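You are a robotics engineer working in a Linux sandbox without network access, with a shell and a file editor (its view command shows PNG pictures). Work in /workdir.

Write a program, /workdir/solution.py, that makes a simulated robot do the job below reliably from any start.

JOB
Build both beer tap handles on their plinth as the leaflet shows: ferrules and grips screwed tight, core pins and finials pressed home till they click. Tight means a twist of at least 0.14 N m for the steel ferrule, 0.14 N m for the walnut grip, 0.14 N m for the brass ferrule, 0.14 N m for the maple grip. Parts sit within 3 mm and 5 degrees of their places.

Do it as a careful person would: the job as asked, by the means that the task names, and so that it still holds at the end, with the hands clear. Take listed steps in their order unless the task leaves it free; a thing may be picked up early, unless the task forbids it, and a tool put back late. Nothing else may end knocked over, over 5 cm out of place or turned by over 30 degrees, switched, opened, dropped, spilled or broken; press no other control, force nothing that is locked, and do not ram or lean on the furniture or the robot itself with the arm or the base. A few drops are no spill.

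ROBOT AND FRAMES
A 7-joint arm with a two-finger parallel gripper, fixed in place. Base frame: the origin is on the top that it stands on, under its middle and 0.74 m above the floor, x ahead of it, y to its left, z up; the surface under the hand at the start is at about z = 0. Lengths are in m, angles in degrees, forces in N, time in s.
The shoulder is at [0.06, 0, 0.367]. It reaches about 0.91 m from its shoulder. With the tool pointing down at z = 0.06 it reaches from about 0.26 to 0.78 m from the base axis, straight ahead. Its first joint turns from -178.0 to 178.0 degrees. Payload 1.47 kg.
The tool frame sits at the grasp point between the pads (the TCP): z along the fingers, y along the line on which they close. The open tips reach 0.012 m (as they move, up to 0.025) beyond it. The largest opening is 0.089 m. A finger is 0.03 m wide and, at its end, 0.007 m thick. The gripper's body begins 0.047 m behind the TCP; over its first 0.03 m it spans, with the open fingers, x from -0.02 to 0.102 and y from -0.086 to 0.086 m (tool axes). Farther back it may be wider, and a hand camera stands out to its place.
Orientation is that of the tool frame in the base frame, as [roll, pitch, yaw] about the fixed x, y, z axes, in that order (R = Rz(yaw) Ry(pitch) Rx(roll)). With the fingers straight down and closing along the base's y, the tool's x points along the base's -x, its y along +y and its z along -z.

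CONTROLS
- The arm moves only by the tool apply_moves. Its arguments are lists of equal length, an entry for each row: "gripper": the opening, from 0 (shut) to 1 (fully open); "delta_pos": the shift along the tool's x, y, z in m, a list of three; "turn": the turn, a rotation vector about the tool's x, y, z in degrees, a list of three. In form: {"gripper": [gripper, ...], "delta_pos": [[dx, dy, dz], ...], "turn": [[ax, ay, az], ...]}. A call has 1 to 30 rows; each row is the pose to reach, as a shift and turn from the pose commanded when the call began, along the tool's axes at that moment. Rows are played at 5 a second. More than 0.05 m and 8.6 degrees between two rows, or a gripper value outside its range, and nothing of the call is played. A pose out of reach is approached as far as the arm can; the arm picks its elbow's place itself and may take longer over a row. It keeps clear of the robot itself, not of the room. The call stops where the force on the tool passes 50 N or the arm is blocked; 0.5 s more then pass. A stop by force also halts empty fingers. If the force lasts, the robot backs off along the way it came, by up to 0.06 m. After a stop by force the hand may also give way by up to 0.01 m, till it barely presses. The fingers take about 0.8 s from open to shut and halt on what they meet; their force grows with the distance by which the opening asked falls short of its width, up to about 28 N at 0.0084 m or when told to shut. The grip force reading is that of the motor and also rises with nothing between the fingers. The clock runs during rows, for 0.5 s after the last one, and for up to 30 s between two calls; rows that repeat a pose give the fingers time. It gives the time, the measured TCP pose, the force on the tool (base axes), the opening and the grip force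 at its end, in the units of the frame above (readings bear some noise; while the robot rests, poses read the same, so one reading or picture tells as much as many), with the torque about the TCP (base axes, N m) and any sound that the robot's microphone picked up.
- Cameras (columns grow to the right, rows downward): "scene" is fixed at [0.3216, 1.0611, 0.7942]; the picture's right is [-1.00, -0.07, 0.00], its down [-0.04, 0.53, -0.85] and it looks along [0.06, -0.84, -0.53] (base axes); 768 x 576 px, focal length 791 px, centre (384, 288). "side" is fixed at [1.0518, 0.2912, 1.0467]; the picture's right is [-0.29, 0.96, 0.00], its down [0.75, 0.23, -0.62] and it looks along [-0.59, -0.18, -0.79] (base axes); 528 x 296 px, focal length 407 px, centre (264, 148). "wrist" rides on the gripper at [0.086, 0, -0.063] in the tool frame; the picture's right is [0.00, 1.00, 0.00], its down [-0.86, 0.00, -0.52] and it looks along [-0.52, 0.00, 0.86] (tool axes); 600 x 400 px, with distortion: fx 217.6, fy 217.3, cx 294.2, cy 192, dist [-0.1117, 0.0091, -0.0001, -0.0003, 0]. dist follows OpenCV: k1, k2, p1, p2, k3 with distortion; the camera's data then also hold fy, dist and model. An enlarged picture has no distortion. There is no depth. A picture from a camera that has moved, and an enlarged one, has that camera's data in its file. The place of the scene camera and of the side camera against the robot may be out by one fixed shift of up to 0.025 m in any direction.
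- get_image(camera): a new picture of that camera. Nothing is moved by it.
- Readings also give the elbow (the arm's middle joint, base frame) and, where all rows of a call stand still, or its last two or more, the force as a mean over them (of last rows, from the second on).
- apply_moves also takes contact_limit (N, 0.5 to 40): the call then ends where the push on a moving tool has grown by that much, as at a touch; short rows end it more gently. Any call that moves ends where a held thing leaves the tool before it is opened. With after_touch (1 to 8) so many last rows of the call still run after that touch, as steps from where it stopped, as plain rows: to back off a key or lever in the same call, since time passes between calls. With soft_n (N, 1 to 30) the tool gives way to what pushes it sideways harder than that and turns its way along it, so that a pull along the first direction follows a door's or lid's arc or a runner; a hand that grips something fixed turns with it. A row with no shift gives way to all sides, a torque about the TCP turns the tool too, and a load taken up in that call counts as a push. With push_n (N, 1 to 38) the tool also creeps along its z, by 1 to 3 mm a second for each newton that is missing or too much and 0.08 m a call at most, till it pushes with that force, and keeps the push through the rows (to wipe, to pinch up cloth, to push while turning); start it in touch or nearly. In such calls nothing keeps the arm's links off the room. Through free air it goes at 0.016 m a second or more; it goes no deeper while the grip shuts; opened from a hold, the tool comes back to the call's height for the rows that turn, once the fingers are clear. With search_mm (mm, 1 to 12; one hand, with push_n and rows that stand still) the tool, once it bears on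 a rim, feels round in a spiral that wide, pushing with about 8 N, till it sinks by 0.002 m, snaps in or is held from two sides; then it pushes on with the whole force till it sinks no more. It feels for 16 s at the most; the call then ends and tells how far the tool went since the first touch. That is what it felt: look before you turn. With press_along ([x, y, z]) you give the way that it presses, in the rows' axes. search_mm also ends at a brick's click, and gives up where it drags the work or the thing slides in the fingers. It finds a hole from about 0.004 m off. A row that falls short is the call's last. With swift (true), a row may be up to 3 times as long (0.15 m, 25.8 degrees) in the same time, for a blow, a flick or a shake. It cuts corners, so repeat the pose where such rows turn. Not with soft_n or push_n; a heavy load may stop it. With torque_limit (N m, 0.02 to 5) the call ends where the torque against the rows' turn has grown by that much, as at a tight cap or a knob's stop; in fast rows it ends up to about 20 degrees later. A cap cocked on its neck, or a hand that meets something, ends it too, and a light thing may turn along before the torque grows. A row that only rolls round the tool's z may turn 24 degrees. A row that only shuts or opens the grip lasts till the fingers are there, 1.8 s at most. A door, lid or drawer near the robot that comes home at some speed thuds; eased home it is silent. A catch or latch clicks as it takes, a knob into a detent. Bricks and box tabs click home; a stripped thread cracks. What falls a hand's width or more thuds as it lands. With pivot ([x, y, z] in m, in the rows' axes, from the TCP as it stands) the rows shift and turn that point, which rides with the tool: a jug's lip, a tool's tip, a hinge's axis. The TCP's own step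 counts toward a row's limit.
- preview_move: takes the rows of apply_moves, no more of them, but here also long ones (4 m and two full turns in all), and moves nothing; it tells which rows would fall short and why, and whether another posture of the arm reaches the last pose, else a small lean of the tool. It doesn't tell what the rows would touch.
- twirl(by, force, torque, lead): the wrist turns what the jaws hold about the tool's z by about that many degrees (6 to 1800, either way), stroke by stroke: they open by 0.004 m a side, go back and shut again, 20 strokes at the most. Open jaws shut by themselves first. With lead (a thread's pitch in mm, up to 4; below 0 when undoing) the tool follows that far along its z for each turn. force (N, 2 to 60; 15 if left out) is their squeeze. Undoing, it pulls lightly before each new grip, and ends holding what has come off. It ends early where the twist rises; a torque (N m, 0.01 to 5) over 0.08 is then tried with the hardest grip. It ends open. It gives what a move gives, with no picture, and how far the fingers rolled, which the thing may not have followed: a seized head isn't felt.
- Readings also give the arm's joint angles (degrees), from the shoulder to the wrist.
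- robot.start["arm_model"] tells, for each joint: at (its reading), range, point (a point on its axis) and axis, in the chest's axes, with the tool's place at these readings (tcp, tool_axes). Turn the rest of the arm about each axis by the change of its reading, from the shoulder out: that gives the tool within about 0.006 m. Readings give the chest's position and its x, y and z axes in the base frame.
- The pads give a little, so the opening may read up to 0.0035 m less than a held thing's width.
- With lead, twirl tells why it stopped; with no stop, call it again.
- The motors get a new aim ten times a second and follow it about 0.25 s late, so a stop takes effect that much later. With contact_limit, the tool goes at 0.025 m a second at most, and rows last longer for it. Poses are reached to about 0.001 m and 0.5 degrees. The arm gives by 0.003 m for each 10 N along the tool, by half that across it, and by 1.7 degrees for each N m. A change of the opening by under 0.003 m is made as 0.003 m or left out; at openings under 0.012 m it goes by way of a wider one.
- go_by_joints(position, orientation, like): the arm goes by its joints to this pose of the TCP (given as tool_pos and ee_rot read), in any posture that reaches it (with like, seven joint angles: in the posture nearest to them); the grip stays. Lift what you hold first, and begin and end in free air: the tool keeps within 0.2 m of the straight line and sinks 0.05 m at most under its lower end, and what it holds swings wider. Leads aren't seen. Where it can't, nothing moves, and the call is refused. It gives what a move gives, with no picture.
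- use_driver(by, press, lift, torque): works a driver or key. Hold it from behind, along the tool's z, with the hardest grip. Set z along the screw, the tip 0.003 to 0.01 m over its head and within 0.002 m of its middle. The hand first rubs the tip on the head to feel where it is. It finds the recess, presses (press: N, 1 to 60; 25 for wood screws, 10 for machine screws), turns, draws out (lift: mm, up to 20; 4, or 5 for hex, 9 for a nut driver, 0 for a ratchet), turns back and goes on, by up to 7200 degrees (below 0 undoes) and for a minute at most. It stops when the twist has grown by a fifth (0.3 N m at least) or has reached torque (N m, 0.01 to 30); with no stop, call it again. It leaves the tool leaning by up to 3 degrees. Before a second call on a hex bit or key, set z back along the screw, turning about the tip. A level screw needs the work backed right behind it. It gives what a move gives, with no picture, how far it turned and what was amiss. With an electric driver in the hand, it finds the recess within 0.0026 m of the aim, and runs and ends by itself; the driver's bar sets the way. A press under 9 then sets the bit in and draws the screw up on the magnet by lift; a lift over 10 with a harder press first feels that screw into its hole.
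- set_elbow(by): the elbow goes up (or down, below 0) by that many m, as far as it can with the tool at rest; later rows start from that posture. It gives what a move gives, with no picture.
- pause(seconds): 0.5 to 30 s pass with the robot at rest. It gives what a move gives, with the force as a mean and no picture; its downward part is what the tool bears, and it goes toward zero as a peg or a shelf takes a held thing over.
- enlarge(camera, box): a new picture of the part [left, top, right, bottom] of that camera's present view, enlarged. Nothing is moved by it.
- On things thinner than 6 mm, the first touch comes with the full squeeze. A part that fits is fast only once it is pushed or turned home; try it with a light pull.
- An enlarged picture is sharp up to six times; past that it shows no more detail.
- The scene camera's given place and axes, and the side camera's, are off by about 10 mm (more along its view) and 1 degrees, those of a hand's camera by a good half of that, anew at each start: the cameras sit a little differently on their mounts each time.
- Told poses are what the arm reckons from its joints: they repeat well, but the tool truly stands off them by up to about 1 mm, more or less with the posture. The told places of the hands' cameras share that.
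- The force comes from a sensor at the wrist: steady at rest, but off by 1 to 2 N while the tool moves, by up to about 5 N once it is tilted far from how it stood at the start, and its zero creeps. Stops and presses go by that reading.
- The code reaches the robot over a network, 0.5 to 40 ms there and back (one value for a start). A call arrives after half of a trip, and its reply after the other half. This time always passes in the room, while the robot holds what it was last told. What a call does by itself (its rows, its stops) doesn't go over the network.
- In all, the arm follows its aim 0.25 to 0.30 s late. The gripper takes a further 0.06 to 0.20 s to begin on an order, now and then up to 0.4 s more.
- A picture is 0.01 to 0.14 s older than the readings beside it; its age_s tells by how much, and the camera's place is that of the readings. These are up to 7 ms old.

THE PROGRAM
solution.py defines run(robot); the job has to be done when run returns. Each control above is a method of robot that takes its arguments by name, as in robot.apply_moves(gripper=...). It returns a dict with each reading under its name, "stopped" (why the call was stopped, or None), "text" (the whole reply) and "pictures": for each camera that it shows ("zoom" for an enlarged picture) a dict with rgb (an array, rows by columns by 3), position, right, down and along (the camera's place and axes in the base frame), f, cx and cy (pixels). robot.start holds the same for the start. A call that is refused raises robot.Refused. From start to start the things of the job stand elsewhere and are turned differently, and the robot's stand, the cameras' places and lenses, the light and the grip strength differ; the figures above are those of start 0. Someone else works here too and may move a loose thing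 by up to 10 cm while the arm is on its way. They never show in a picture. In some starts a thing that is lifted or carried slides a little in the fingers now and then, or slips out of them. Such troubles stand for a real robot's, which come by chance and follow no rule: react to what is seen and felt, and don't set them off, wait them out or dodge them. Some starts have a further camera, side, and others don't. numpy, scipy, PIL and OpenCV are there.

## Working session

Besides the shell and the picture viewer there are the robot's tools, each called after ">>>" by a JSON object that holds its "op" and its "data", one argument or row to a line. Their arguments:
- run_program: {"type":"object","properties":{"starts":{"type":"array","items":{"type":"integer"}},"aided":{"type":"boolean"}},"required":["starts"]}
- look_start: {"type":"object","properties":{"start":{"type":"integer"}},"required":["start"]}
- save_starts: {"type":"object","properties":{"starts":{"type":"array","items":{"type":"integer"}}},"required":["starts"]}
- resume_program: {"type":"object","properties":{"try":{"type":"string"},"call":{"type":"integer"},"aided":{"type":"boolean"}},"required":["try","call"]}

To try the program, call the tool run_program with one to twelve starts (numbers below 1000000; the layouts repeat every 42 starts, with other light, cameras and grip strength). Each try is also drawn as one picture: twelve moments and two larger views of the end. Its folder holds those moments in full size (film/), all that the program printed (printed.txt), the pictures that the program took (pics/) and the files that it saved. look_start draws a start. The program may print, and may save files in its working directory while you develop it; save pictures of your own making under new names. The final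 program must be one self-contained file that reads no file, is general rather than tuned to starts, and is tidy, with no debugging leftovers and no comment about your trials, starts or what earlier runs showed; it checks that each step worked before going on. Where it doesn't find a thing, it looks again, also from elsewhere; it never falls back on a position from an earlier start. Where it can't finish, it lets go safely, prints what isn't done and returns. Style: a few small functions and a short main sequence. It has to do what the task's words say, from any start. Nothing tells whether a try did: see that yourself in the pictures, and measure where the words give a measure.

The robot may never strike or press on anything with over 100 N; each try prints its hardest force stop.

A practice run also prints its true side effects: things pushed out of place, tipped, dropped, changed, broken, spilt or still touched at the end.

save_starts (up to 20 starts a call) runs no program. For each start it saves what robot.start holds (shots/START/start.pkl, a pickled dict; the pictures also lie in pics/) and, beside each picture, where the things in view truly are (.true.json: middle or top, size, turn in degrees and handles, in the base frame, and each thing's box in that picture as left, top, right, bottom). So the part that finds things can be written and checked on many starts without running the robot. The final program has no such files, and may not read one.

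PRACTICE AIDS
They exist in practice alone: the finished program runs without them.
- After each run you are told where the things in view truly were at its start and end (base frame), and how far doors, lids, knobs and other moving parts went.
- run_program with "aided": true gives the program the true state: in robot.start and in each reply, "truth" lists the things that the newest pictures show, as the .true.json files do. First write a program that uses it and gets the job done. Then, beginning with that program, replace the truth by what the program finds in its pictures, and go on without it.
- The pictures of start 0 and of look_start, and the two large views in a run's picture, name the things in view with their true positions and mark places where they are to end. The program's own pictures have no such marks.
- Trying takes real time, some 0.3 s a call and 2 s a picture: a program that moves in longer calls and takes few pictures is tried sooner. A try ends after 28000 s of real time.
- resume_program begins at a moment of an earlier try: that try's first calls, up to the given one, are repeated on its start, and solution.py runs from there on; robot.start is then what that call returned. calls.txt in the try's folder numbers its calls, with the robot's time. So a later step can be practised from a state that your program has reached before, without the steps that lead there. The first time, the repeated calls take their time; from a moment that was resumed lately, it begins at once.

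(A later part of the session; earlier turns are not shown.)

```bash
cd /workdir && cat src/f_room.py src/g_travel.py src/h_find.py
```

```text
# ---------------------------------------------------------------- keeping clear

def tip_reach(width):
    """How far the fingertips stand beyond the TCP at this opening."""
    return np.sqrt(0.055 ** 2 - (0.0355 - (OPEN - width) / 2) ** 2) - 0.030


def hand_boxes(opening, width):
    """One half (y > 0) of the hand, over its stroke from opening to width and drawn out backward along its way in.

    Each row holds a low corner, a high corner and the room that this piece needs besides.
    """
    inner, outer, tips = width / 2, opening / 2, tip_reach(width)
    return np.array([(-0.015, inner, -0.3, 0.015, outer + 0.007, tips, 0),
                     (-0.015, inner, -0.3, 0.015, outer + 0.014, tips - 0.011, 0),
                     (-0.016, inner, -0.3, 0.016, outer + 0.028, tips - 0.036, 0.002),
                     (-0.020, 0, -0.3, 0.020, max(outer + 0.042, 0.055), -0.035, 0.002),
                     (0, 0, -0.3, 0.104, 0.027, -0.047, 0.004),
                     (-0.040, 0, -0.3, 0.040, 0.055, -0.075, 0.003),
                     (-0.062, 0, -0.3, 0.050, 0.025, -0.088, 0.003),
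                     (-0.050, 0, -0.3, 0.050, 0.050, -0.130, 0.006)])


def box_corners(boxes):
    return np.concatenate([grid(box[[0, 3]], [-box[4], box[4]], box[[2, 5]]) for box in boxes])


def wrist_of(place, rotation):
    """The middle of the wrist; its joint lies 0.076 m off the tool's axis, to any side."""
    return place - 0.246 * rotation[:, 2]


def stretch(place, rotation):
    """How far the wrist joint is from the shoulder."""
    local = (wrist_of(place, rotation) - SHOULDER) @ rotation
    return np.hypot(norm(local[:2]) - 0.076, local[2])


def within_reach(place, rotation, least=0.135):
    return least < stretch(place, rotation) < 0.635 and polar(wrist_of(place, rotation))[1] > 0.055 + least


def off_the_stand(place):
    """The shift that takes a thing at this place out from under or beside the plate of the robot's stand."""
    low, high = STAND.boxes[0][:, :2]
    beyond = np.maximum(place[:2] - high, low - place[:2])
    away = np.sign(place[:2] - (low + high) / 2) * np.maximum(beyond - beyond.max() + 0.04, 0)
    return np.r_[unit(away) * max(0.045 - beyond.max(), 0), 0]


class Room:
    """What the hand has to keep clear of: the things, the bench and the walls behind and beside the plinth."""

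    def __init__(self, things):
        self.plinth = next((thing for thing in things if thing.shape is PLINTH), None)
        self.points = np.concatenate([thing.at(thing.shape.surface) for thing in things])
        self.sparse = self.points[self.points[:, 2] > 0.015][::4]

    def wall_gap(self, points):
        if self.plinth is None:
            return 1.0
        return np.min([0.53, 0.33] - ((points - self.plinth.place) @ self.plinth.rotation)[:, :2])

    def arm_gap(self, joints):
        elbow, bend, wrist, _ = skeleton(joints)
        forearm = segment_distance(self.sparse, wrist, wrist + 0.65 * (bend - wrist))
        return min(forearm.min() - 0.07, self.wall_gap(wrist[None]) - 0.07, self.wall_gap(np.array([elbow, bend])) - 0.055)

    def gap(self, place, rotation, boxes, enough=0.03):
        """The least distance between the hand at this pose and anything in the room, up to enough."""
        corners = place + box_corners(boxes) @ rotation.T
        near = np.all((self.points > corners.min(0) - enough) & (self.points < corners.max(0) + enough), axis=1)
        local = (self.points[near] - place) @ rotation
        local[:, 1] = abs(local[:, 1])
        outside = np.maximum(np.maximum(boxes[:, None, :3] - local, local - boxes[:, None, 3:6]), 0)
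        gaps = np.sqrt(np.einsum("bnk,bnk->bn", outside, outside).min(axis=1, initial=1))
        heights = corners[:, 2].reshape(len(boxes), -1).min(axis=1)
        gaps = np.minimum(gaps, heights + 0.002 * (heights > MM)) - boxes[:, 6]
        return min(gaps.min(), self.wall_gap(corners), enough)

    def clearance(self, joints, boxes, slack=0):
        return min(self.gap(*tool_pose(joints), boxes), self.arm_gap(joints) + slack)

    def hides(self, point, eye, radius):
        above = self.sparse[self.sparse[:, 2] > point[2] + 0.04]
        return bool((segment_distance(above, point, eye) < radius).any())


# ---------------------------------------------------------------- getting about

class Job:
    """The arm, and where everything was last seen."""

    def __init__(self, robot):
        self.arm = Arm(robot)
        self.things = {"stand": Thing("stand", STAND, np.zeros(3), np.eye(3))}
        self.studs, self.grey, self.first_detail = {}, np.zeros(3), None
        self.held, self.chance = None, np.random.default_rng(0)
        self.left_at, self.foot_at, self.surveys = {}, -Z, 0
        self.missed, self.guesses, self.dragged_to = [], [], []
        self.fastened, self.mounted = set(), []

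    def room(self, *without):
        return Room([thing for name, thing in self.things.items() if name not in without])

    def boxes(self):
        """The hand as it is now, with a box round what it holds."""
        if self.held is None:
            return hand_boxes(*sorted((self.arm.opening, self.arm.width), reverse=True))
        load = self.held.at(self.held.shape.surface)
        box = [load[:, 0].min(), 0, load[:, 2].min(), *abs(load[:, :2]).max(0), load[:, 2].max(), 0]
        return np.vstack([hand_boxes(self.arm.width, self.arm.width), box])


# A route's first pose is in free air; the others are to be reached from there.
Route = collections.namedtuple("Route", "cost poses choice", defaults=[None])
Way = collections.namedtuple("Way", "up posture swings down")


def by_cost(routes, surcharge):
    """The routes from the cheapest on; the surcharge, slow to work out, is asked for no more of them than need be."""
    waiting = []
    for i, route in enumerate(sorted(routes, key=lambda route: route.cost)):
        while waiting and waiting[0][0] <= route.cost:
            yield heapq.heappop(waiting)[2]
        cost = route.cost + surcharge(route)
        if cost < np.inf:
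            heapq.heappush(waiting, (cost, i, route._replace(cost=cost)))
    yield from (route for _, _, route in sorted(waiting))


def crowding(room, poses, boxes, wanted):
    """The surcharge for poses that have less room than wanted or fold the arm tight; infinite where they cannot be had."""
    gap, fold = wanted, 172
    for pose in sorted(poses, key=lambda pose: pose[0][2]):
        gap = min(gap, room.gap(*pose, boxes, wanted) if within_reach(*pose, 0.11) else 0)
        if gap < MM or (joints := posture(*pose)) is None or (gap := min(gap, room.arm_gap(joints) - 0.009)) < MM:
            return np.inf
        fold = max(fold, joints[3])
    return 2.5 * (1 - gap / wanted) ** 2 + ((fold - 172) / 7) ** 2 + 2 * any(not within_reach(*pose) for pose in poses)


def raised(pose, height):
    """The pose lifted to at least this height, and drawn to where the arm reaches it with ease."""
    (bearing, radius), height = polar(pose[0]), max(height, pose[0][2])
    radii = sorted(np.r_[radius, np.arange(0.2, 0.8, 0.02)], key=lambda other: abs(other - radius))
    places = (from_polar(bearing, other, height) for other in radii if other >= 0.2)
    return next((place for place in places if within_reach(place, pose[1])), pose[0]), pose[1]


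def drawn_in(joints, height, twisted):
    """Postures that lead from this one to a high one near the robot, turning away from the mast first."""
    bearing = polar(tool_pose(joints)[0])[0]
    away = max(bearing - MAST_SIDE, 0)
    near = posture(from_polar(bearing - away, 0.33, max(height, 0.3)), down(bearing - away), twisted)
    return [joints - [away, 0, 0, 0, 0, 0, 0]] * int(away > 5) + [near]


def way_to(job, poses, rise=True):
    """Rows up, swings across and rows down to the first pose: the lowest way with room to spare, or else the roomiest."""
    room, boxes, arm, tight = job.room(), job.boxes(), job.arm, []
    twisted, slack = posture(*min(poses, key=lambda pose: pose[0][2]))[4], max(0.004 - room.arm_gap(arm.joints), 0)
    for detour, height in itertools.product((False, True), np.arange(0.08, 0.46, 0.03)):
        first, last = raised(arm.pose, height) if rise else arm.pose, raised(poses[0], height)
        goal, downward = posture(*last, twisted), line(last, poses[0])
        if goal is None or not all(room.gap(*pose, boxes) > 0 for pose in downward):
            continue
        start = posture_after(arm.joints, first)
        between = drawn_in(start, height, twisted) + drawn_in(goal, height, twisted)[::-1] if detour else []
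        postures = [past_the_mast(joints) for joints in between + [goal]]
        passed = np.concatenate([sweep(*leg) for leg in itertools.pairwise([start] + postures)])
        gaps = np.array([room.clearance(joints, boxes, slack) for joints in passed])
        if gaps.min() > 0.002 and (detour or not any(at_mast(joints, 0.085) for joints in passed)):
            way = Way(first, start, zip([*map(tool_pose, between), last], postures), downward)
            if gaps.min() > 0.028:
                return way
            tight.append((np.sum(0.03 / gaps - 1) + 5 * height + 2 * detour, len(tight), way))
    return min(tight, default=[None])[-1]


def climb(job, pose):
    """Rise to the pose by rows; where the arm is folded too tight for that, ease the wrist away from the robot first."""
    arm, room, boxes = job.arm, job.room(), job.boxes()
    arm.move(*pose)
    own = turn(Z, polar(arm.place)[0])
    for *shift, lean in sorted(grid(span(0.03, 0.015), span(0.04, 0.02), [0.03], (0, 0.02, 0.04, 0.06)), key=norm):
        if arm.place[2] > pose[0][2] - 0.01:
            return
        eased = arm.place + own @ shift, turn(own[:, 1], 400 * lean) @ arm.rotation
        poses = line(arm.pose, eased, 0.015) + line(eased, raised(eased, pose[0][2]), 0.02)
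        if (stretch(*eased) > stretch(*arm.pose) + 0.005 and all(room.gap(*step, boxes) > MM for step in poses)
                and arm.can_follow(poses)):
            arm.follow(poses)


def go_to(job, poses):
    """Go to the first of the poses if the arm can reach all of them; returns whether it did."""
    arm = job.arm
    if any(posture(*pose) is None for pose in poses):
        return False
    way = way_to(job, poses)
    if not way and abs(arm.joints[2]) > 40:
        arm.move(*raised(arm.pose, 0.35))
        arm.call("set_elbow", by=0.3)
        way = way_to(job, poses)
    if way and not alike(arm.pose, way.up, 2 * MM):
        climb(job, way.up)
        if not alike(arm.pose, way.up, 0.01, 4) or abs(arm.joints - way.posture).max() > 20:
            way = way_to(job, poses, rise=False)
    if not way or not all(arm.swing(*swing) for swing in way.swings):
        return False
    if len(poses) > 1 and not arm.can_follow(way.down + poses[1:]):
        return False
    if not alike(arm.pose, poses[0], 2 * MM):
        arm.follow(way.down)
    return alike(arm.pose, poses[0], 0.004)


def enter(job, routes):
    """Go to the beginning of the first route that the arm can follow, and return that route."""
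    tried = []
    for route in routes:
        if not any(alike(route.poses[0], pose, 0.03, 11) for pose in tried):
            if go_to(job, route.poses):
                return route
            tried.append(route.poses[0])
            if len(tried) > 20:
                break
    raise Declined("no way to get the hand there")


def view_poses(point, height, lean):
    """Tool poses, all round a point, from which the hand camera sees it clear of the fingers."""
    for direction in range(0, 360, 20):
        bearing, radius = polar(point + (height - point[2]) * np.tan(np.radians(lean)) * level(direction))
        eye = from_polar(bearing, np.clip(radius, 0.345, 0.76), height)
        wanted = np.degrees(np.arctan2((point - eye) @ level(bearing), height - point[2])) + 15
        for tilt in np.arange(np.clip(wanted, -5, 35), -6, -5):
            place, rotation = eye - down(bearing, tilt) @ CAMERA, down(bearing, tilt)
            if polar(wrist_of(place, rotation))[1] > 0.26:
                across, downward, depth = camera_frame(point, place, rotation)
                if -0.7 < downward / depth < 0.08 and abs(across / depth) < 1 and within_reach(place, rotation):
                    yield place, rotation
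                break


def look(job, point, half, count=2, height=0.38, lean=25):
    """Pictures of a point from several sides, as far apart as can be."""
    room, views, sights = job.room(), [], []
    poses = [pose for pose in view_poses(point, height, lean) if (joints := posture(*pose)) is not None
             and not at_mast(joints) and room.clearance(joints, job.boxes()) > 0.029]
    eyes = [place + rotation @ CAMERA for place, rotation in poses]
    hidden = [room.hides(point, eye, min(half / 2, 0.03)) for eye in eyes]
    left = list(range(len(poses)))
    while left and len(views) < count:
        best = max(left, key=lambda i: min([angle(eyes[i] - point, sight) for sight in sights] + [2 * lean])
                   - 25 * norm(poses[i][0] - job.arm.place) - 40 * hidden[i])
        left.remove(best)
        if go_to(job, [poses[best]]):
            views.append(job.arm.picture(point, half))
            sights.append(eyes[best] - point)
    if not views:
        raise Trouble("no place to look from")
    return views


# ---------------------------------------------------------------- finding the plinth, racks and leaflet

def best_poses(shape, views, rotations, places, blur, count=1, apart=0.05):
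    """The best matches of a search that lie apart from each other, as (rotation, place)."""
    scores = search(shape, views, rotations, places, blur)
    best, found = scores.max(0), []
    for _ in range(count):
        j = best.argmax()
        rotation = rotations[scores[:, j].argmax()]
        found.append((rotation, places[j] + shape.rest(rotation) * Z))
        best[norm(places - places[j], axis=1) < apart] = -1
    return found


def fixture(name, shape, views, rotations, places, count=1):
    """The best fit of a thing that stands flat on the bench."""
    things = [Thing(name, shape, place, rotation, ON_BENCH)
              for rotation, place in best_poses(shape, views, rotations, places, 6 * MM, count)]
    for thing in things:
        fit([thing], views, [10, 10, 7, 7, 5, 5, 3, 3])
    return max(things, key=lambda thing: thing.score)


def plinth_and_mount(rough, views, depth):
    """Fit both, supposing at first that the camera sits this much farther along its view than it is told."""
    plinth = Thing("plinth", PLINTH, rough.place, rough.rotation, ON_BENCH)
    views[0].mount[:] = [0, 0, 0, 0, 0, depth]
    fit([plinth], views, [4, 4, 3, 3, 2, 2, 1.5, 1.5], calibrate=True, astray=0.024)
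    return plinth, views[0].mount.copy()


def find_plinth(job):
    """Find the plinth from high up, then measure it, and the hand camera's mount with it, from close by."""
    arm, scene = job.arm, job.arm.robot.start["pictures"]["scene"]
    aim = polar(scene["position"] - np.array(scene["along"]) * scene["position"][2] / scene["along"][2])[0]
    arm.opening = OPEN
    arm.move(*raised(arm.pose, 0.4))
    for bearing in aim + np.array([0, 15, -15]):
        go_to(job, [(from_polar(bearing, 0.37, 0.50), down(bearing, 9))])
        middle = from_polar(bearing, 0.34, 0)
        overview = [arm.picture(middle + side * level(bearing + 90), 0.3) for side in (-0.15, 0.15)]
        places = middle + grid(span(0.24, 0.007), span(0.33, 0.007), [0]) @ turn(Z, bearing).T
        plinth = fixture("plinth", PLINTH, overview, turn(Z, np.arange(0, 180, 5)), places, 5)
        views = look(job, plinth.place, 0.12, 3, 0.42)
        plinth, arm.mount[:] = max((plinth_and_mount(plinth, views, depth) for depth in span(0.02, 0.01)),
                                   key=lambda pair: pair[0].score)
        if plinth.score > 0.4:
            if (plinth.place - SHOULDER) @ plinth.rotation[:, 1] < 0:
                plinth.rotation = plinth.rotation @ turn(Z, 180)
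            job.things["plinth"] = plinth
            return overview, views
        arm.mount[:] = 0
    raise Trouble("the plinth was not found")


def find_fixtures(job, views):
    plinth = job.things["plinth"]
    places = grid(span(0.11, 0.008), span(0.11, 0.008), [0])
    turns = turn(Z, span(40, 4)) @ plinth.rotation
    for name, side in (("steel rack", -1), ("brass rack", 1)):
        job.things[name] = fixture(name, RACK, views, turns, plinth.at(places + [side * 0.24, 0, 0]), 3)
    leaflet = fixture("leaflet", LEAFLET, views, turns @ turn(X, -30), plinth.at(places + [0, 0.18, 0.005]), 3)
    job.things["leaflet"] = leaflet
    job.things["leaflet foot"] = Thing("leaflet foot", LEAFLET_FOOT, leaflet.place * [1, 1, 0], leaflet.rotation @ turn(X, 30))


def calibrate(job, views):
    """Close pictures of the plinth with the wrist rolled far to each side fix the camera's mount."""
    plinth = job.things["plinth"]
    bearing, radius = polar(plinth.place)
    for roll in (-110, 0, 110):
        poses = [(from_polar(bearing, max(radius, 0.24), height), down(bearing + roll)) for height in (0.17, 0.22, 0.3, 0.36)]
        enter(job, [Route(0, [pose]) for pose in poses if job.room().gap(*pose, job.boxes()) > 0.029])
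        views = views + [job.arm.picture(plinth.place + 0.02 * Z, 0.11)]
    fit([plinth], views, [4, 4, 3, 3, 2, 2] + [1.5] * 6 + [1] * 4, calibrate=True, astray=0.012)


def tell_studs(job, views):
    """The brass stud is the one whose disc has less blue in it."""
    studs = job.things["plinth"].at(np.outer([-1, 1], X) * STUD_OFFSET)
    disc = 0.011 * level(np.arange(0, 360, 20)) + 0.024 * Z
    blue = [np.median([view.read(view.tones, view.project(stud + disc))[:, 2] for view in views]) for stud in studs]
    job.studs = dict(zip(("brass", "steel"), studs[np.argsort(blue)]))


def survey_views(job, spread, lean):
    """Pictures of the whole work area, each piece of it from three sides; a wider survey takes in the bench's open end."""
    views, pieces = [], [(-0.28, -0.17), (-0.28, 0.1), (0, 0.07), (0.28, 0.1), (0.28, -0.17), (0, -0.17)]
    for u, v in pieces + [(-0.5, -0.17), (-0.5, 0.1)] * (spread > 1):
        bearing, radius = polar(job.things["plinth"].at(spread * np.array([u, v, 0])))
        with contextlib.suppress(Trouble):
            views += look(job, from_polar(bearing, np.clip(radius, 0.17, 0.8), 0.015), 0.2 * spread, 3, 0.45, lean)
    if not views:
        raise Trouble("no place to look from")
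    return views
```

```bash
cd /workdir && cat src/i_parts.py src/j_stock.py
```

```text
# ---------------------------------------------------------------- finding the parts

TUMBLING, STANDING = np.eye(6), np.eye(6)[3:]


def axes_round(tilts, step):
    """Rotations whose z has one of these tilts, about step degrees apart."""
    return np.array([frame_along(turn(Z, bearing) @ turn(Y, tilt) @ Z) for tilt in tilts
                     for bearing in np.linspace(0, 360, max(1, round(360 / step * np.sin(np.radians(tilt)))), False)])


def top_heights(job, points):
    """How high the bench, a rack or the plinth is at each point."""
    heights = np.zeros(len(points))
    for name, top in (("steel rack", 0.0135), ("brass rack", 0.0135), ("plinth", 0.022)):
        heights[job.things[name].covers(points * [1, 1, 0] + 0.01 * Z)] = top
    return heights


def resting_places(job, point, reach, step):
    """Places within reach of a point, at all heights at which a part may rest or lean there."""
    flat = grid(span(reach, step), span(reach, step), [0]) + point * [1, 1, 0]
    tops = top_heights(job, point + grid(span(reach + 0.025, 0.01), span(reach + 0.025, 0.01), [0]))
    return np.concatenate([flat + z * Z for z in np.linspace(tops.min(), tops.max(), round(np.ptp(tops) / 0.007) + 1)])


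def measured(thing, views):
    """The part fitted near its pose; a search in fine steps gets the fit off gleams and shadows."""
    fit([thing], views, [3, 3, 2, 2])
    places = thing.place - thing.shape.rest(thing.rotation) * Z + grid(*[span(0.004, 0.001)] * 2, span(0.003, 0.0015))
    thing.place = best_poses(thing.shape, views, [thing.rotation], places, 0.7 * MM)[0][1]
    fit([thing], views, [2, 2, 1.5, 1.5, 1, 1])
    return thing


def laid_flat(job, pin, views):
    """A pin that looks nearly level is taken to lie flat."""
    place = np.r_[pin.place[:2], top_heights(job, pin.place[None]) + PIN.radius]
    flat = Thing(pin.name, PIN, place, turn(Z, heading(pin.axis)) @ turn(Y, 90), ON_BENCH)
    fit([flat], views, [2, 2, 1.5, 1.5, 1, 1])
    return flat if abs(place[2] - pin.place[2]) < 0.006 else pin


def pose_from(job, name, views, point, reach, fineness=1):
    """The likeliest pose of a part that rests within reach of the point, in any attitude; upright if in doubt."""
    shape, step = PARTS[name].shape, 0.002 / fineness
    tilts = np.arange(0, 91 if shape.two_faced else 181, 22.5 / fineness)
    rotations, places = axes_round(tilts, min(15, 0.7 / shape.length) / fineness), resting_places(job, point, reach, step)
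    scores = search(shape, views, rotations, places, 0.65 * step, 50 * fineness)
    poses = [(places[j] + shape.rest(rotation) * Z, rotation) for j, rotation in zip(scores.argmax(1), rotations)]
    upright, best, things = measured(Thing(name, shape, *poses[0], STANDING), views), scores.max(1), []
    while len(things) < 6 and best.max() > 0.7 * scores.max():
        i = best.argmax()
        best[angle(rotations[:, :, 2], rotations[i, :, 2]) < 21] = -1
        things.append(measured(Thing(name, shape, *poses[i], TUMBLING), views))
    other = max(things + [upright], key=lambda thing: thing.evidence)
    if shape is PIN and abs(other.axis[2]) < 0.09:
        return laid_flat(job, other, views)
    return other if other.evidence > upright.evidence + 8 + 0.1 * abs(upright.evidence) else upright


def colour_misfit(name, tones):
    """How unlike the part these tones (lightness against the surroundings, and colour) are; 1 is about normal."""
    colour = np.array(PARTS[name].colour)
    return np.sum(((tones - colour) / np.r_[0.35, 0.06 + 0.12 * norm(colour[1:]) * np.ones(2)]) ** 2, axis=-1)


def tones_round(view, point, radius):
    return view.read(view.tones, view.project(point) + level(np.arange(0, 360, 20))[:, :2] * radius / view.pixel_size(point))


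def end_contrast(view, pin):
    """How much the tones change across the less distinct end of the pin."""
    tones = np.array([tones_round(view, pin.at(along * Z), 0.003) for along in (-0.057, -0.042, 0.042, 0.057)])
    return norm(tones[1::2] - tones[::2], axis=2).mean(1).min()


def merit(job, thing, views):
    """How well both outline and colour fit.

    A standing pin has its foot hidden and mirrors the wood in all but its top. Any straight edge is like a lying pin,
    except that it has no ends.
    """
    spot, allowance, tones = thing.place, 0, []
    if thing.shape is PIN and angle(thing.axis, Z) < 10:
        spot, allowance = spot + 0.047 * Z, 0.15
    elif thing.shape is PIN:
        allowance = min(np.median([end_contrast(view, thing) for view in views]), 0.25) - 0.18
    for view in views:
        inner, outer = (np.median(tones_round(view, spot, radius), axis=0)
                        for radius in (min(0.008, thing.shape.radius / 2 + 0.001), 0.03))
        tones.append(inner - job.grey - [outer[0], 0, 0])
    return thing.score + allowance - 0.03 * colour_misfit(thing.name, np.median(tones, axis=0))


def at_leaflet(job, points):
    """Which points are over the leaflet's foot or the lip along its front."""
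    foot = job.things["leaflet foot"]
    return foot.covers(points * [1, 1, 0] + foot.rotation @ [0, 0.003, MM])


def open_ground(job, points):
    """Which points are on the bench and not taken up by the studs, the leaflet, the robot or a known part."""
    flat = points * [1, 1, 0]
    x, y, _ = ((flat - job.things["plinth"].place) @ job.things["plinth"].rotation).T
    free = (np.hypot(abs(x) - STUD_OFFSET, y) > 0.022) & (norm(flat, axis=1) > 0.11) & ~at_leaflet(job, points)
    for thing in (job.things[name] for name in PARTS if name in job.things):
        ends = thing.at(np.outer([-1, 1], Z) * max(thing.shape.length / 2 - 0.012, 0))
        free &= segment_distance(flat, *ends * [1, 1, 0]) > thing.shape.radius + 0.006
    return free


def median_of_seen(values):
    """The median over the first axis, of those values that are not nan."""
    middle = np.maximum(np.isfinite(values).sum(0, keepdims=True) - 1, 0) // 2
    return np.nan_to_num(np.take_along_axis(np.sort(values, axis=0), middle, axis=0)[0])


class Survey:
    """Maps of the bench: its tones, and how surely something small stands at each point.

    A thing has edges that run all ways, and unlike a shadow it hides a different piece of the top from each view.
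    Places with more detail than at the first survey count more, since something has come to lie there.
    """

    def __init__(self, job, views):
        steps = span(0.7, 0.004) - 0.18, span(0.36, 0.004) - 0.05
        self.job, self.views, self.sheet = job, views, [len(row) for row in steps]
        self.points = job.things["plinth"].at(grid(*steps, [0]))
        self.points[:, 2] = top_heights(job, self.points)
        seen = np.array([self.sample(view) for view in views])
        looks, count = median_of_seen(seen), np.isfinite(seen[..., 4]).sum(0)
        parallax = np.nansum(abs(seen[..., 4] - looks[:, 4]), axis=0) / (count + 0.5)
        self.tones, self.blob = looks[:, :3], looks[:, 3] * np.minimum(self.smooth(parallax) / 0.04, 1) ** 2
        detail = self.smooth(np.nansum(abs(seen[..., 4]), axis=0) / (count + 0.5))
        job.first_detail = detail if job.first_detail is None else job.first_detail
        self.blob *= 1 + np.clip((detail - 1.3 * job.first_detail) / 0.015, 0, 3)

    def smooth(self, values):
        return ndimage.gaussian_filter(values.reshape(self.sheet), 1.5).ravel()

    def sample(self, view):
        """For each point: three tones and the curved edges just above it, and the fine detail right at it."""
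        size = view.eye[2] / view.f
        fine, middling, coarse = (functools.partial(cv2.GaussianBlur, ksize=(0, 0), sigmaX=width / size)
                                  for width in (0.002, 0.008, 0.025))
        clear = view.crests * norm(view.crests, axis=2, keepdims=True)
        curved = (middling(norm(clear, axis=2)) - norm(middling(clear), axis=2)) * np.float32(MM / size)
        tones, light = fine(view.tones), view.tones[..., 0]
        detail = view.read(tones[..., 0] - middling(light), view.project(self.points))
        tones[..., 0] -= coarse(light)
        pixels = view.project(self.points + 0.016 * Z)
        values = np.column_stack([view.read(np.dstack([tones, curved]), pixels), detail])
        return np.where(view.shows(pixels, 8)[:, None], values, np.float32("nan"))

    def spots(self, name, count):
        """Places where the part may be, the likeliest first. Glare bleaches most of the light's cast out of a colour."""
        shape, found = PARTS[name].shape, []
        tilts = (0,) if shape is BALL else (0, 90) if shape in (GRIP, PIN) else (0, 45, 90)
        misfit = np.minimum(*(colour_misfit(name, self.tones - share * self.job.grey) for share in (1, 0.3)))
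        values = self.blob * open_ground(self.job, self.points) * self.smooth(np.exp(-misfit / 4))
        highest = values.max()
        while len(found) < 2 * count + 2 and values.max() > 0.1 * highest:
            peak, height = self.points[values.argmax()], values.max() / highest
            values[norm(self.points - peak, axis=1) < 0.025] = 0
            views = [view for view in self.views if view.shows(view.project(peak), 20)]
            views = sorted(views, key=lambda view: angle(view.eye - peak, Z))[:5]
            places = resting_places(self.job, peak, max(0.009, shape.length / 2 - 0.006), 0.003)
            scores = search(shape, views, axes_round(tilts, min(30, 1 / shape.length)), places, 2 * MM, 40).max(0)
            found.append((scores.max() + 0.1 * np.log(height), places[scores.argmax()] + 0.015 * Z))
        return [spot for _, spot in sorted(found, key=lambda pair: -pair[0])[:count]]


SEARCH_ORDER = ("steel pin", "brass pin", "red collar", "blue collar", "hop cone", "barrel", "walnut grip", "brass finial",
                "brass ferrule", "maple grip", "black collar", "white collar", "steel finial", "steel ferrule")
SURE, LIKELY = 0.4, 0.27
SURVEYS = (1, 20, 6, SURE), (1.3, 30, 8, LIKELY), (1.1, 14, 10, LIKELY), (1.3, 22, 12, LIKELY)


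def pose_near(job, name, views, spot):
    """The part's pose at a spot; a poor fit off to one side may be of a part that lies farther out that way."""
    thing = pose_from(job, name, views, spot, 0.016)
    if 0.2 < thing.score < 0.45 and norm((thing.place - spot)[:2]) > 0.01:
        return max(thing, pose_from(job, name, views, thing.place, 0.016), key=lambda thing: thing.evidence)
    return thing


def inspect(job, name, spot):
    """Look closely at a spot; returns the part, or the missing one of like colour, that fits best there."""
    views = look(job, spot, 0.04 + PARTS[name].shape.length / 2, 3)
    names = [other for other in PARTS if other not in job.things and colour_misfit(other, PARTS[name].colour) < 6]
    things = [pose_near(job, other, views, spot) for other in names]
    for thing in things:
        taken = any(job.things[other].covers(thing.place) for other in PARTS if other in job.things)
        thing.merit = 0 if taken or at_leaflet(job, thing.place) else merit(job, thing, views)
    return max(things, key=lambda thing: thing.merit)


def turned_ball(job, ball):
    """Which way the ball's foot points shows only from low down."""
    return pose_from(job, ball.name, look(job, ball.place, 0.03, 5, 0.25, 38), ball.place, 0.004, 2)


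def find_among(job, name, spots, enough):
    """Inspect spots till the part is surely found, or else settle for a fit that is good enough and not tried before."""
    doubtful = []
    for spot in spots:
        with contextlib.suppress(Trouble):
            thing = inspect(job, name, spot)
            if thing.merit > SURE:
                job.things[thing.name] = thing
            thing.merit -= 0.05 * sum(norm(thing.place - place) < 0.01 for place in job.guesses)
            if thing.name == name and thing.merit > enough:
                doubtful.append(thing)
        if name in job.things:
            return
    if doubtful:
        job.things[name] = max(doubtful, key=lambda thing: thing.merit)
        job.guesses.append(job.things[name].place)


def take_stock(job, spread, lean, count, enough):
    """Survey the bench, and find every part whose place is not known."""
    views = survey_views(job, spread, lean)
    find_fixtures(job, views)
    survey = Survey(job, views)
    job.grey = np.median(survey.tones[survey.blob > 0], axis=0) * [0, 1, 1]
    for name in SEARCH_ORDER:
        if name not in job.things and PARTS[name].shape is PIN:
            racks = sorted(("steel", "brass"), key=lambda handle: handle != PARTS[name].handle)
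            find_among(job, name, [job.things[rack + " rack"].at(PIN_HOLDER) for rack in racks], enough)
        if name not in job.things:
            find_among(job, name, survey.spots(name, count), enough)


def check_stock(job):
    """Look at the loose parts again: one that fell may have pushed another aside and lie in its place."""
    for name in [name for name in PARTS if name in job.things and name not in job.mounted]:
        find_among(job, name, [job.things.pop(name).place], LIKELY)


def find(job, name):
    """Make sure that the part's place is known: look where it was left, then all over, then from elsewhere."""
    if name not in job.things and name in job.left_at:
        find_among(job, name, job.left_at.pop(name), LIKELY + 0.05)
    while name not in job.things and job.surveys < len(SURVEYS):
        if job.surveys == 1:
            check_stock(job)
        take_stock(job, *SURVEYS[job.surveys])
        job.surveys += 1
    if name not in job.things:
        raise Trouble("it was not found")
    job.surveys = 0
    return job.things[name]


def find_all(job):
    """Find the parts before building; one that stays hidden is looked for again when its turn comes."""
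    for name in SEARCH_ORDER:
        with contextlib.suppress(Trouble):
            find(job, name)
        job.surveys = 0
```

```bash
cd /workdir && cat src/k_grasp.py
```

```text
# ---------------------------------------------------------------- taking a part and setting it down

SPARE, HOVER, LIFT, DRAG = 0.016, 0.045, 0.03, 0.045
Hold = collections.namedtuple("Hold", "held opening width fits")


def pitch_of(held):
    """The tilt of the hand at which the held thing is upright."""
    return np.degrees(np.arctan2(held.axis[0], -held.axis[2]))


def setting_down(held, width):
    """Cost, tilt of the hand and height of the TCP with which to let go of a part: upright if possible, else lying."""
    shape, tilts = held.shape, np.arange(-25, 66, 2.5)
    rotations, boxes = down(0, tilts), hand_boxes(width + SPARE, width)
    leans = angle(rotations @ held.axis, Z)
    leans = np.minimum(leans, 180 - leans) if shape.two_faced else leans
    touching = shape.rest(rotations @ held.rotation) - rotations[:, 2] @ held.place
    lowest = 0.002 - np.min(rotations[:, 2] @ box_corners(boxes).T - np.repeat(boxes[:, 6], 8), axis=1)
    toppled = 4 + abs(leans - (100 if shape is BALL else 90)) / 15
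    costs = np.where(leans < shape.lean, (leans / (shape.lean + 1)) ** 2, toppled) + (tilts / 100) ** 2
    costs += np.maximum(lowest - touching, 0) / 0.003
    best = costs.argmin()
    return costs[best], tilts[best], max(touching[best], lowest[best])


@functools.cache
def holds(name, upright):
    """For each attitude of the part in the hand, the ways to hold it so, with their costs."""
    shape, found = PARTS[name].shape, []
    grips = [(down(0, pitch).T, 2 * shape.radius, shape.waist, pitch) for pitch in np.arange(-180, 180, 7.5)]
    grips.append((down(0, 90).T, 2 * shape.radius, 0, 90) if shape is PIN else (turn(X, 90), shape.length, 0, 90))
    for attitude, width, waist, pitch in grips:
        fits = -15 <= pitch < 90 if shape is PIN else upright and -15 <= pitch <= 30
        ways = []
        for aside, deep in grid(span(0.008, 0.004), [0.013, 0.009, 0.006, 0.003, 0, -0.002]):
            place = np.array([aside, 0, tip_reach(width) - deep]) - waist * attitude[:, 2]
            held = Thing(name, shape, place, attitude)
            if -0.033 < held.at(shape.point)[:, 2].min() < tip_reach(width) - 0.0045:
                cost = abs(pitch) / 30 if fits else 1 + setting_down(held, width)[0]
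                cost += 50 * abs(aside) + 0.008 / (deep + 0.003) - 0.3
                ways += [(cost + 30 * (SPARE - spare), Hold(held, width + spare, width, fits)) for spare in (SPARE, 0.008)]
        found.append((attitude, ways))
    return found


def awkwardness(place, rotation):
    lean, roll = lean_and_roll(place, rotation)
    return (norm(lean) / 90) ** 2 + 0.7 * (roll / 180) ** 2 + 3 * rotation[2, 1] ** 2


def grasp_frames(thing):
    """Frames of the part to plan in: with either end up if both will do, and as if upright if it only leans."""
    tilt = angle(thing.axis, Z)
    frame = turn(Z, heading(thing.axis)) @ turn(Y, tilt)
    for frame in [frame, frame @ turn(X, 180)][:1 + (thing.shape.two_faced and thing.shape is not PIN)]:
        tilt = angle(frame[:, 2], Z)
        yield frame, tilt < 8, 0
        if 8 <= tilt < 35:
            yield np.eye(3), False, 2


def grasps(job, thing):
    """Routes to come in, hover, grip the part and lift it, the best first."""
    room, out, routes = job.room(thing.name), off_the_stand(thing.place), []
    for (frame, upright, doubt), spin in itertools.product(grasp_frames(thing), turn(Z, np.arange(0, 360, 12))):
        for attitude, ways in holds(thing.name, upright):
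            rotation = frame @ spin @ attitude.T
            if rotation[2, 2] < -0.42 and rotation[2, 0] > -0.6 and abs(rotation[2, 1]) < 0.65:
                extra, back = doubt + awkwardness(thing.place, rotation), -HOVER * rotation[:, 2]
                path = back + out, back, 0, LIFT * Z + out
                for cost, hold in ways:
                    place = thing.place - rotation @ hold.held.place
                    routes.append(Route(cost + extra, [(place + shift, rotation) for shift in path], hold))
    return by_cost(routes, lambda route: crowding(room, route.poses, hand_boxes(*route.choice[1:3]), 0.007)
                   + sum(alike(route.poses[2], pose) for pose in job.missed))


def still_there(job, thing):
    """Whether a picture from where the hand is shows the part as it was measured."""
    seen = Thing(thing.name, thing.shape, thing.place, thing.rotation, STANDING[:2])
    fit([seen], [job.arm.picture(thing.place, 0.02 + thing.shape.length / 2)], [3, 3, 2, 2, 1.5, 1.5, 1])
    return seen.score > 0.25 and norm(seen.place - thing.place) < 0.003


def close_on(job, pose, hold):
    """Feel down to the pose, shut the fingers and check that they have the part."""
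    arm, start = job.arm, job.arm.pose
    arm.grip(hold.opening)
    arm.move(*pose, step=0.003, contact_limit=4)
    if norm(arm.place - pose[0]) < 0.004:
        arm.grip(0)
    if arm.opening > 0 or not -0.005 < arm.width - hold.width < 0.003:
        arm.grip(hold.opening)
        arm.move(*start, step=0.02)
        raise Trouble("the fingers did not get it")
    job.held = copy.copy(hold.held)
    job.held.place = job.held.place + (pose[0] - arm.place) @ arm.rotation * [1, 0, 1]


def drag_cost(job, room, thing, way):
    """Best is a way that is clear, leads into easy reach and has not been tried."""
    ends = thing.at(np.outer([-1, 1], Z) * max(thing.shape.length / 2 - thing.shape.radius, 0))
    around = room.points[room.points[:, 2] > thing.at(thing.shape.point)[:, 2].min() + 0.004]
    clear = [min(segment_distance(around, *ends + far * way).min(), room.wall_gap(ends + far * way), 0.06)
             for far in (0.007, 0.015, 0.03, DRAG)]
    goal = thing.place + DRAG * way
    return (-200 * min(clear) - 50 * np.mean(clear) + 10 * abs(polar(goal)[1] - 0.45) + 150 * norm(off_the_stand(goal))
            + 2 * sum(norm(goal - place) < 0.025 for place in job.dragged_to))


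def drags(job, thing):
    """Routes for shut fingertips to move the part toward open ground, from behind it or else pressing on its top."""
    room, body, routes = job.room(thing.name), thing.at(thing.shape.point), []
    top, fingers = np.r_[thing.place[:2], body[:, 2].max()], grid([-0.015, 0.015], [-0.007, 0.007], [0.005, tip_reach(0)])
    ways = [(way, drag_cost(job, room, thing, way)) for way in level(np.arange(0, 360, 20))
            if norm(off_the_stand(top + DRAG * way)) <= 0.8 * norm(off_the_stand(top))]
    for roll, tilt, side in grid(span(162, 27), (-35, -20, 0, 20, 40, 60), span(40, 20)):
        rotation = down(polar(top)[0] + roll, tilt) @ turn(X, side)
        corners, extra = fingers @ rotation.T, 3 * awkwardness(top, rotation)
        lowest = corners[corners[:, 2] < corners[:, 2].min() + MM].mean(0)
        for way, cost in ways:
            back = np.max((thing.place - body) @ way) + np.max((corners - lowest) @ way) + 0.007
            for tip, far, on_top in ((thing.place - back * way + 0.002 * Z, DRAG + 0.007, False), (top, DRAG, True)):
                over = (top[2] - tip[2] + 0.008) * Z
                path = over + 0.025 * Z + off_the_stand(top), over, 0, far * way
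                routes.append(Route(cost + extra + (1.5 if on_top else abs(rotation[:, 0] @ way)),
                                    [(tip - lowest + shift, rotation) for shift in path], on_top))
    return by_cost(routes, lambda route: crowding(room, route.poses, hand_boxes(0, 0), 0.007))


def drag(job, thing):
    """Move a part out from where the fingers cannot get round it."""
    arm = job.arm
    arm.grip(0)
    _, (_, over, (start, _), (end, _)), on_top = enter(job, drags(job, thing))
    del job.things[thing.name]
    job.left_at[thing.name] = [thing.place + share * (end - start) for share in (0.8, 0.3)]
    job.dragged_to.append(thing.place + DRAG * unit(end - start))
    arm.move(*over, step=0.004, contact_limit=4)
    arm.move(start - 0.004 * Z, step=0.002, contact_limit=3)
    if on_top:
        arm.move(arm.place - 0.0015 * Z)
    arm.move(arm.place + end - start, step=0.002, contact_limit=15)
    arm.move(arm.place + 0.04 * Z, step=0.01)


def take(job, name):
    """Pick the part up; returns whether it is held so that it can be fitted."""
    arm, doubted = job.arm, []
    for _ in range(4):
        thing = find(job, name)
        if thing.shape is BALL:
            thing = job.things[name] = turned_ball(job, thing)
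        if thing.shape is PIN and (job.foot_at - thing.place) @ thing.axis > 0:
            thing.rotation = thing.rotation @ turn(X, 180)
        arm.opening = 2 * thing.shape.radius + SPARE
        try:
            _, (outside, hover, grasp, lifted), hold = enter(job, grasps(job, thing))
        except Declined:
            drag(job, thing)
            continue
        if not alike(outside, hover, MM):
            arm.move(*hover, step=0.004, contact_limit=4)
        job.left_at[name] = [job.things.pop(name).place]
        if still_there(job, thing) or any(norm(thing.place - place) < 0.003 for place in doubted):
            job.missed.append(grasp)
            close_on(job, grasp, hold)
            job.missed.clear()
            arm.follow(line(arm.pose, lifted, 0.01) + line(lifted, (outside[0] + LIFT * Z, outside[1]), 0.025))
            return hold.fits
        doubted.append(thing.place)
    raise Trouble("it could not be picked up")


def beneath(place):
    """Where a part that is let go at this place comes to rest."""
    return np.r_[place[:2], min(place[2], 0.025)]


def let_go(job):
    """Open the fingers and lift them clear; note where the part and its foot are to be expected if it is loose."""
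    arm, held = job.arm, job.held
    if held is not None:
        job.left_at[held.name] = [beneath(arm.place + arm.rotation @ held.place)]
        job.foot_at = (arm.came_from + arm.rotation @ held.at(-held.shape.length / 2 * Z)) * [1, 1, 0]
    job.held = None
    arm.grip(min(arm.width + SPARE, OPEN))
    arm.move(arm.place + 0.06 * Z, step=0.02)


def free_spots(job, room):
    """Places on the bare bench with their costs: best in easy reach, far from things, walls and the mast."""
    spots = job.things["plinth"].at(grid(span(0.45, 0.03), np.arange(-0.27, 0.22, 0.03), [0]))
    bearings, radii = heading((spots - SHOULDER).T), norm((spots - SHOULDER)[:, :2], axis=1)
    clear = cKDTree(room.points[:, :2]).query(spots[:, :2])[0]
    walls = np.array([room.wall_gap(spot[None]) for spot in spots])
    costs = 3 * abs(radii - 0.45) - 10 * np.minimum(clear, 0.13) - 10 * np.minimum(walls, 0.28)
    costs += 2.5 * norm(spots - job.arm.place, axis=1) + 2 * (bearings > MAST_SIDE) + job.chance.uniform(0, 0.3, len(spots))
    good = (radii > 0.3) & (radii < 0.62) & (clear > 0.055)
    return zip(spots[good], costs[good])


def set_down(job):
    """Put the held part on a free spot, upright if the grip allows."""
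    arm, room, held, routes = job.arm, job.room(), job.held, []
    _, tilt, height = setting_down(held, arm.width)
    boxes = hand_boxes(arm.width + SPARE, arm.width)
    for (spot, cost), roll in itertools.product(free_spots(job, room), span(120, 30)):
        rotation = down(polar(spot)[0] + roll, tilt)
        place = spot - rotation @ held.place * [1, 1, 0] + height * Z
        cost += ((abs(roll) - abs(tilt)) / 120) ** 2 - (rotation @ held.axis) @ level(polar(spot)[0])
        routes.append(Route(cost, [(place + 0.035 * Z, rotation), (place, rotation)]))
    route = enter(job, by_cost(routes, lambda route: crowding(room, route.poses, boxes, 0.02)))
    arm.move(route.poses[1][0] - MM * Z, step=0.002, contact_limit=3)
    let_go(job)
```

```bash
cd /workdir && cat src/l_build.py; cat dev/mk.py; awk 'length > 130 {print FILENAME": "FNR": "length}' src/*.py
```

```text
# ---------------------------------------------------------------- fitting a part to its handle

TWIST = 0.22


def on_axis(job, part, foot):
    """Where the part's middle is when its foot is at this height on the handle."""
    return job.studs[part.handle] + (foot + part.shape.length / 2) * Z


def below(job, part):
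    return [PARTS[name] for name in job.mounted if PARTS[name].handle == part.handle]


def handle_top(job, part):
    return max([STUD_TOP] + [other.home + other.shape.length for other in below(job, part)])


def holding_at(job, part, held, foot, yaw):
    """The tool pose that has the held part upright on the handle's axis, its foot at this height."""
    rotation = down(yaw, pitch_of(held))
    return on_axis(job, part, foot) - rotation @ held.place, rotation


def foot_of(arm, held):
    return (arm.place + arm.rotation @ held.place)[2] - held.shape.length / 2


def enter_handle(job, part, held, feet):
    """Go to the first of these heights over the handle, turned so that there is room at all of them; returns the yaw."""
    room = job.room(part.name, "plinth", *(other.name for other in below(job, part)))
    boxes, bearing = hand_boxes(2 * part.shape.radius + SPARE, 2 * part.shape.radius), polar(job.studs[part.handle])[0]
    routes = [Route((roll / 150) ** 2, [holding_at(job, part, held, foot, bearing + roll) for foot in feet], bearing + roll)
              for roll in span(165, 15)]
    return enter(job, by_cost(routes, lambda route: crowding(room, route.poses, boxes, 0.02))).choice


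def hover_height(job, part):
    """A height for the part's foot that clears the handle even if the part has slid in the fingers."""
    return handle_top(job, part) + 0.016 + part.shape.length / 3


def goes_on(job, part, yaw):
    """Lower the part onto the handle's top, feeling round for the fit; returns whether it went on."""
    arm, top = job.arm, handle_top(job, part)
    arm.move(*holding_at(job, part, job.held, top - 0.007, yaw), step=0.0015, contact_limit=3)
    if -0.004 < foot_of(arm, job.held) - top < 0.005:
        arm.follow([arm.pose] * 2, push_n=4, search_mm=5, press_along=(-Z @ arm.rotation).tolist())
    return foot_of(arm, job.held) < top - 0.003


def touch_off(job, part, yaw):
    """Feel how far the part has slid in the fingers, by setting it on the handle's top a little to the side."""
    arm, held, top = job.arm, job.held, handle_top(job, part)
    above, rotation = holding_at(job, part, held, hover_height(job, part), yaw)
    aside = 0.008 * rotation[:, 1]
    arm.follow(line(arm.pose, (above, rotation), 0.005) + [(above + aside, rotation)] * 2)
    arm.move(holding_at(job, part, held, top - 0.006, yaw)[0] + aside, rotation, step=0.0013, contact_limit=3)
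    held.place = held.place + (top - foot_of(arm, held)) * Z @ rotation
    arm.follow([(arm.place + 0.008 * Z, rotation)] * 2 + [holding_at(job, part, held, top + 0.008, yaw)])


def seat(job, part):
    """Thread the held part onto the stud or pin, or into the bore, and lower it as far as it slides."""
    arm, top = job.arm, handle_top(job, part)
    rests = part.home + part.travel
    lowest = max(rests, top - 0.042 - job.held.place[2] - part.shape.length / 2)
    yaw = enter_handle(job, part, job.held, [hover_height(job, part), lowest])
    if not goes_on(job, part, yaw):
        touch_off(job, part, yaw)
        if not goes_on(job, part, yaw):
            raise Trouble("it does not go on")
    job.things[part.name] = Thing(part.name, part.shape, on_axis(job, part, rests), np.eye(3))
    arm.move(*holding_at(job, part, job.held, foot_of(arm, job.held), yaw))
    arm.move(*holding_at(job, part, job.held, lowest, yaw), step=0.002 if lowest > top - 0.02 else 0.004, contact_limit=4)


def regrip(job, part, foot, aside=0):
    """Grip the part that is on the handle, with the fingers round the handle's axis or that far aside."""
    shape = part.shape
    width, deep = 2 * shape.radius, min(0.013, shape.waist + shape.length / 2 - 0.004)
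    held = Thing(part.name, shape, (tip_reach(width) - deep + shape.waist) * Z, down(0).T)
    job.arm.opening = width + SPARE
    yaw = enter_handle(job, part, held, [max(foot + HOVER, handle_top(job, part) + 0.01), foot])
    place, rotation = holding_at(job, part, held, foot, yaw)
    close_on(job, (place + aside, rotation), Hold(held, width + SPARE, width, True))


def screw(job, part):
    """Turn the gripped part till the twist is well over what counts as tight."""
    arm = job.arm
    job.held = None
    for _ in range(4):
        stopped = arm.call("twirl", by=1800, force=15, torque=TWIST, lead=1.5)["stopped"]
        arm.opening = arm.width
        if stopped:
            break
    if "twist" not in str(stopped):
        raise Trouble("it does not come tight")


def push_down(job, part, held):
    """Push the part down in small steps, each put back on the handle's axis, till it clicks; then ease off."""
    arm, push = job.arm, 0
    yaw, idle = heading(arm.rotation[:, 1]) + 90, arm.state["force"][2]

    def step(rise):
        return arm.move(*holding_at(job, part, held, foot_of(arm, held) + rise, yaw))["force"][2] - idle

    for _ in range(20):
        if not arm.clicks and push < 30 and foot_of(arm, held) > part.home - 0.004:
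            push = step(-1.2 * MM)
    for _ in range(8):
        if push > 1.5:
            push = step(min(0.3 * push, 2) * MM)
    step(0)


def press(job, part):
    """Push the part home as it is gripped; if it slides in the fingers, push on its top with them shut."""
    arm = job.arm
    push_down(job, part, job.held)
    if not arm.clicks:
        let_go(job)
        arm.grip(0)
        under = Thing(part.name, part.shape, (tip_reach(0) + part.shape.length / 2) * Z, down(0).T)
        yaw = enter_handle(job, part, under, [part.home + part.travel + 0.02, part.home])
        arm.move(*holding_at(job, part, under, part.home, yaw), step=0.002, contact_limit=3)
        push_down(job, part, under)
    if not arm.clicks:
        raise Trouble("it did not click")


def seen_on_handle(job, part, lean):
    """The part as pictures show it on the handle, or None."""
    home, shape = on_axis(job, part, part.home), PIN_TIP if part.shape is PIN else part.shape
    views = look(job, home, 0.03 + part.shape.length / 2, 3, home[2] + 0.25, lean)
    rises = np.arange(-0.002, handle_top(job, part) - part.home + 0.003, 0.0015)
    places = home - shape.rest(np.eye(3)) * Z + grid(span(0.0045, 0.0015), span(0.0045, 0.0015), rises)
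    rotation, place = best_poses(shape, views, [np.eye(3)], places, MM)[0]
    thing = measured(Thing(part.name, shape, place, rotation, STANDING), views)
    thing.shape = part.shape
    thing.merit = merit(job, thing, views)
    return thing if thing.merit > 0.35 else None


def fetch(job, part):
    """End with the part in the hand, its foot pointing away from it; a lying part is stood up first."""
    for _ in range(6):
        if take(job, part.name):
            return
        set_down(job)
    raise Trouble("it does not stand up")


def fasten(job, part):
    if part.fixing == "screw":
        screw(job, part)
    elif part.fixing == "press":
        press(job, part)
    job.fastened.add(part.name)


def free_hand(job, part):
    """After trouble: set down a part that is still carried, and let go of one that is on the handle."""
    if job.held is not None and job.arm.width > 0.003 and not job.arm.slipped and part.name not in job.things:
        with contextlib.suppress(Trouble):
            return set_down(job)
        with contextlib.suppress(Trouble):
            job.arm.move(job.arm.place * [1, 1, 0], step=0.004, contact_limit=3)
    let_go(job)


def put_on(job, part):
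    """Bring the part from the bench onto its handle; it ends gripped so that it can be fastened."""
    job.fastened.discard(part.name)
    fetch(job, part)
    job.arm.clicks = 0
    seat(job, part)
    if part.fixing == "screw" or part.fixing and abs(pitch_of(job.held)) > 31:
        let_go(job)
        regrip(job, part, part.home + part.travel)


def mount(job, part):
    """Put the part on its handle, and go on till pictures show it in its place."""
    seen = None
    for tolerance in [0.003] + [0.004] * 7:
        try:
            if seen:
                regrip(job, part, seen.place[2] - part.shape.length / 2)
            else:
                put_on(job, part)
            fasten(job, part)
            let_go(job)
        except Trouble as trouble:
            print(f"{part.name}: {trouble}; trying again")
            free_hand(job, part)
        expected = part.name in job.things and norm((job.things[part.name].place - job.studs[part.handle])[:2]) < 0.01
        seen = seen_on_handle(job, part, 35) or expected and seen_on_handle(job, part, 22)
        if seen:
            job.things[part.name] = seen
            if part.name in job.fastened and norm(seen.place - on_axis(job, part, part.home)) < tolerance:
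                return job.mounted.append(part.name)
        elif part.name in job.things:
            job.left_at[part.name] = [beneath(job.things.pop(part.name).place)]
    raise Trouble(f"the {part.name} could not be fitted")


def straighten(job, finial):
    """A pin can rock in its bore: draw a leaning handle's finial, and the stack with it, onto the axis."""
    for _ in range(2):
        aside = (job.things[finial.name].place - job.studs[finial.handle]) * [1, 1, 0]
        if norm(aside) < 0.0013:
            return
        with contextlib.suppress(Trouble):
            regrip(job, finial, finial.home, aside)
            job.arm.move(job.arm.place - aside)
        let_go(job)
        job.things[finial.name] = seen_on_handle(job, finial, 35) or job.things[finial.name]


def grasp_cost(job, thing):
    return next(grasps(job, thing), Route(np.inf, None)).cost


def bring_out(job, part):
    for _ in range(3):
        try:
            take(job, part.name)
            set_down(job)
            return find(job, part.name)
        except Trouble:
            free_hand(job, part)


def make_room(job):
    """Move those parts into the open that the growing handles would shut in before their turn comes."""
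    built = {}
    for name, part in PARTS.items():
        thing, later = job.things.get(name), copy.copy(job)
        later.things = job.things | built
        built[name] = Thing(name, part.shape, on_axis(job, part, part.home), np.eye(3))
        if thing and name not in job.mounted and (cost := grasp_cost(later, thing)) > 3 and cost > grasp_cost(job, thing) + 2:
            bring_out(job, part)


def run(robot):
    job = Job(robot)
    try:
        overview, views = find_plinth(job)
        find_fixtures(job, overview + views)
        calibrate(job, views)
        tell_studs(job, views)
        find_all(job)
        for part in PARTS.values():
            if part.name == "walnut grip":
                make_room(job)
            mount(job, part)
        for name in ("steel finial", "brass finial"):
            straighten(job, PARTS[name])
        print("Both tap handles are built.")
    except (Trouble, robot.Refused) as trouble:
        print(f"Stopped: {trouble}. Not done:", ", ".join(name for name in PARTS if name not in job.mounted))
    with contextlib.suppress(Trouble):
        job.arm.move(*raised(job.arm.pose, 0.35))
import sys,glob,pickle,ast
modes={str(pickle.load(open(f'/workdir/shots/{a.split("=")[0]}/start.pkl','rb'))['tool_pos']):a.split('=',1)[1] for a in sys.argv[1:]}
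s=''.join(open(f).read() for f in sorted(glob.glob('/workdir/src/[a-z]_*.py')))+open('/workdir/dev/trace.py').read().replace('{}#MODES',repr(modes))
ast.parse(s); open('/workdir/solution.py','w').write(s); print(len(s.split('\n')),modes)
src/d_view.py: 142: 132
```

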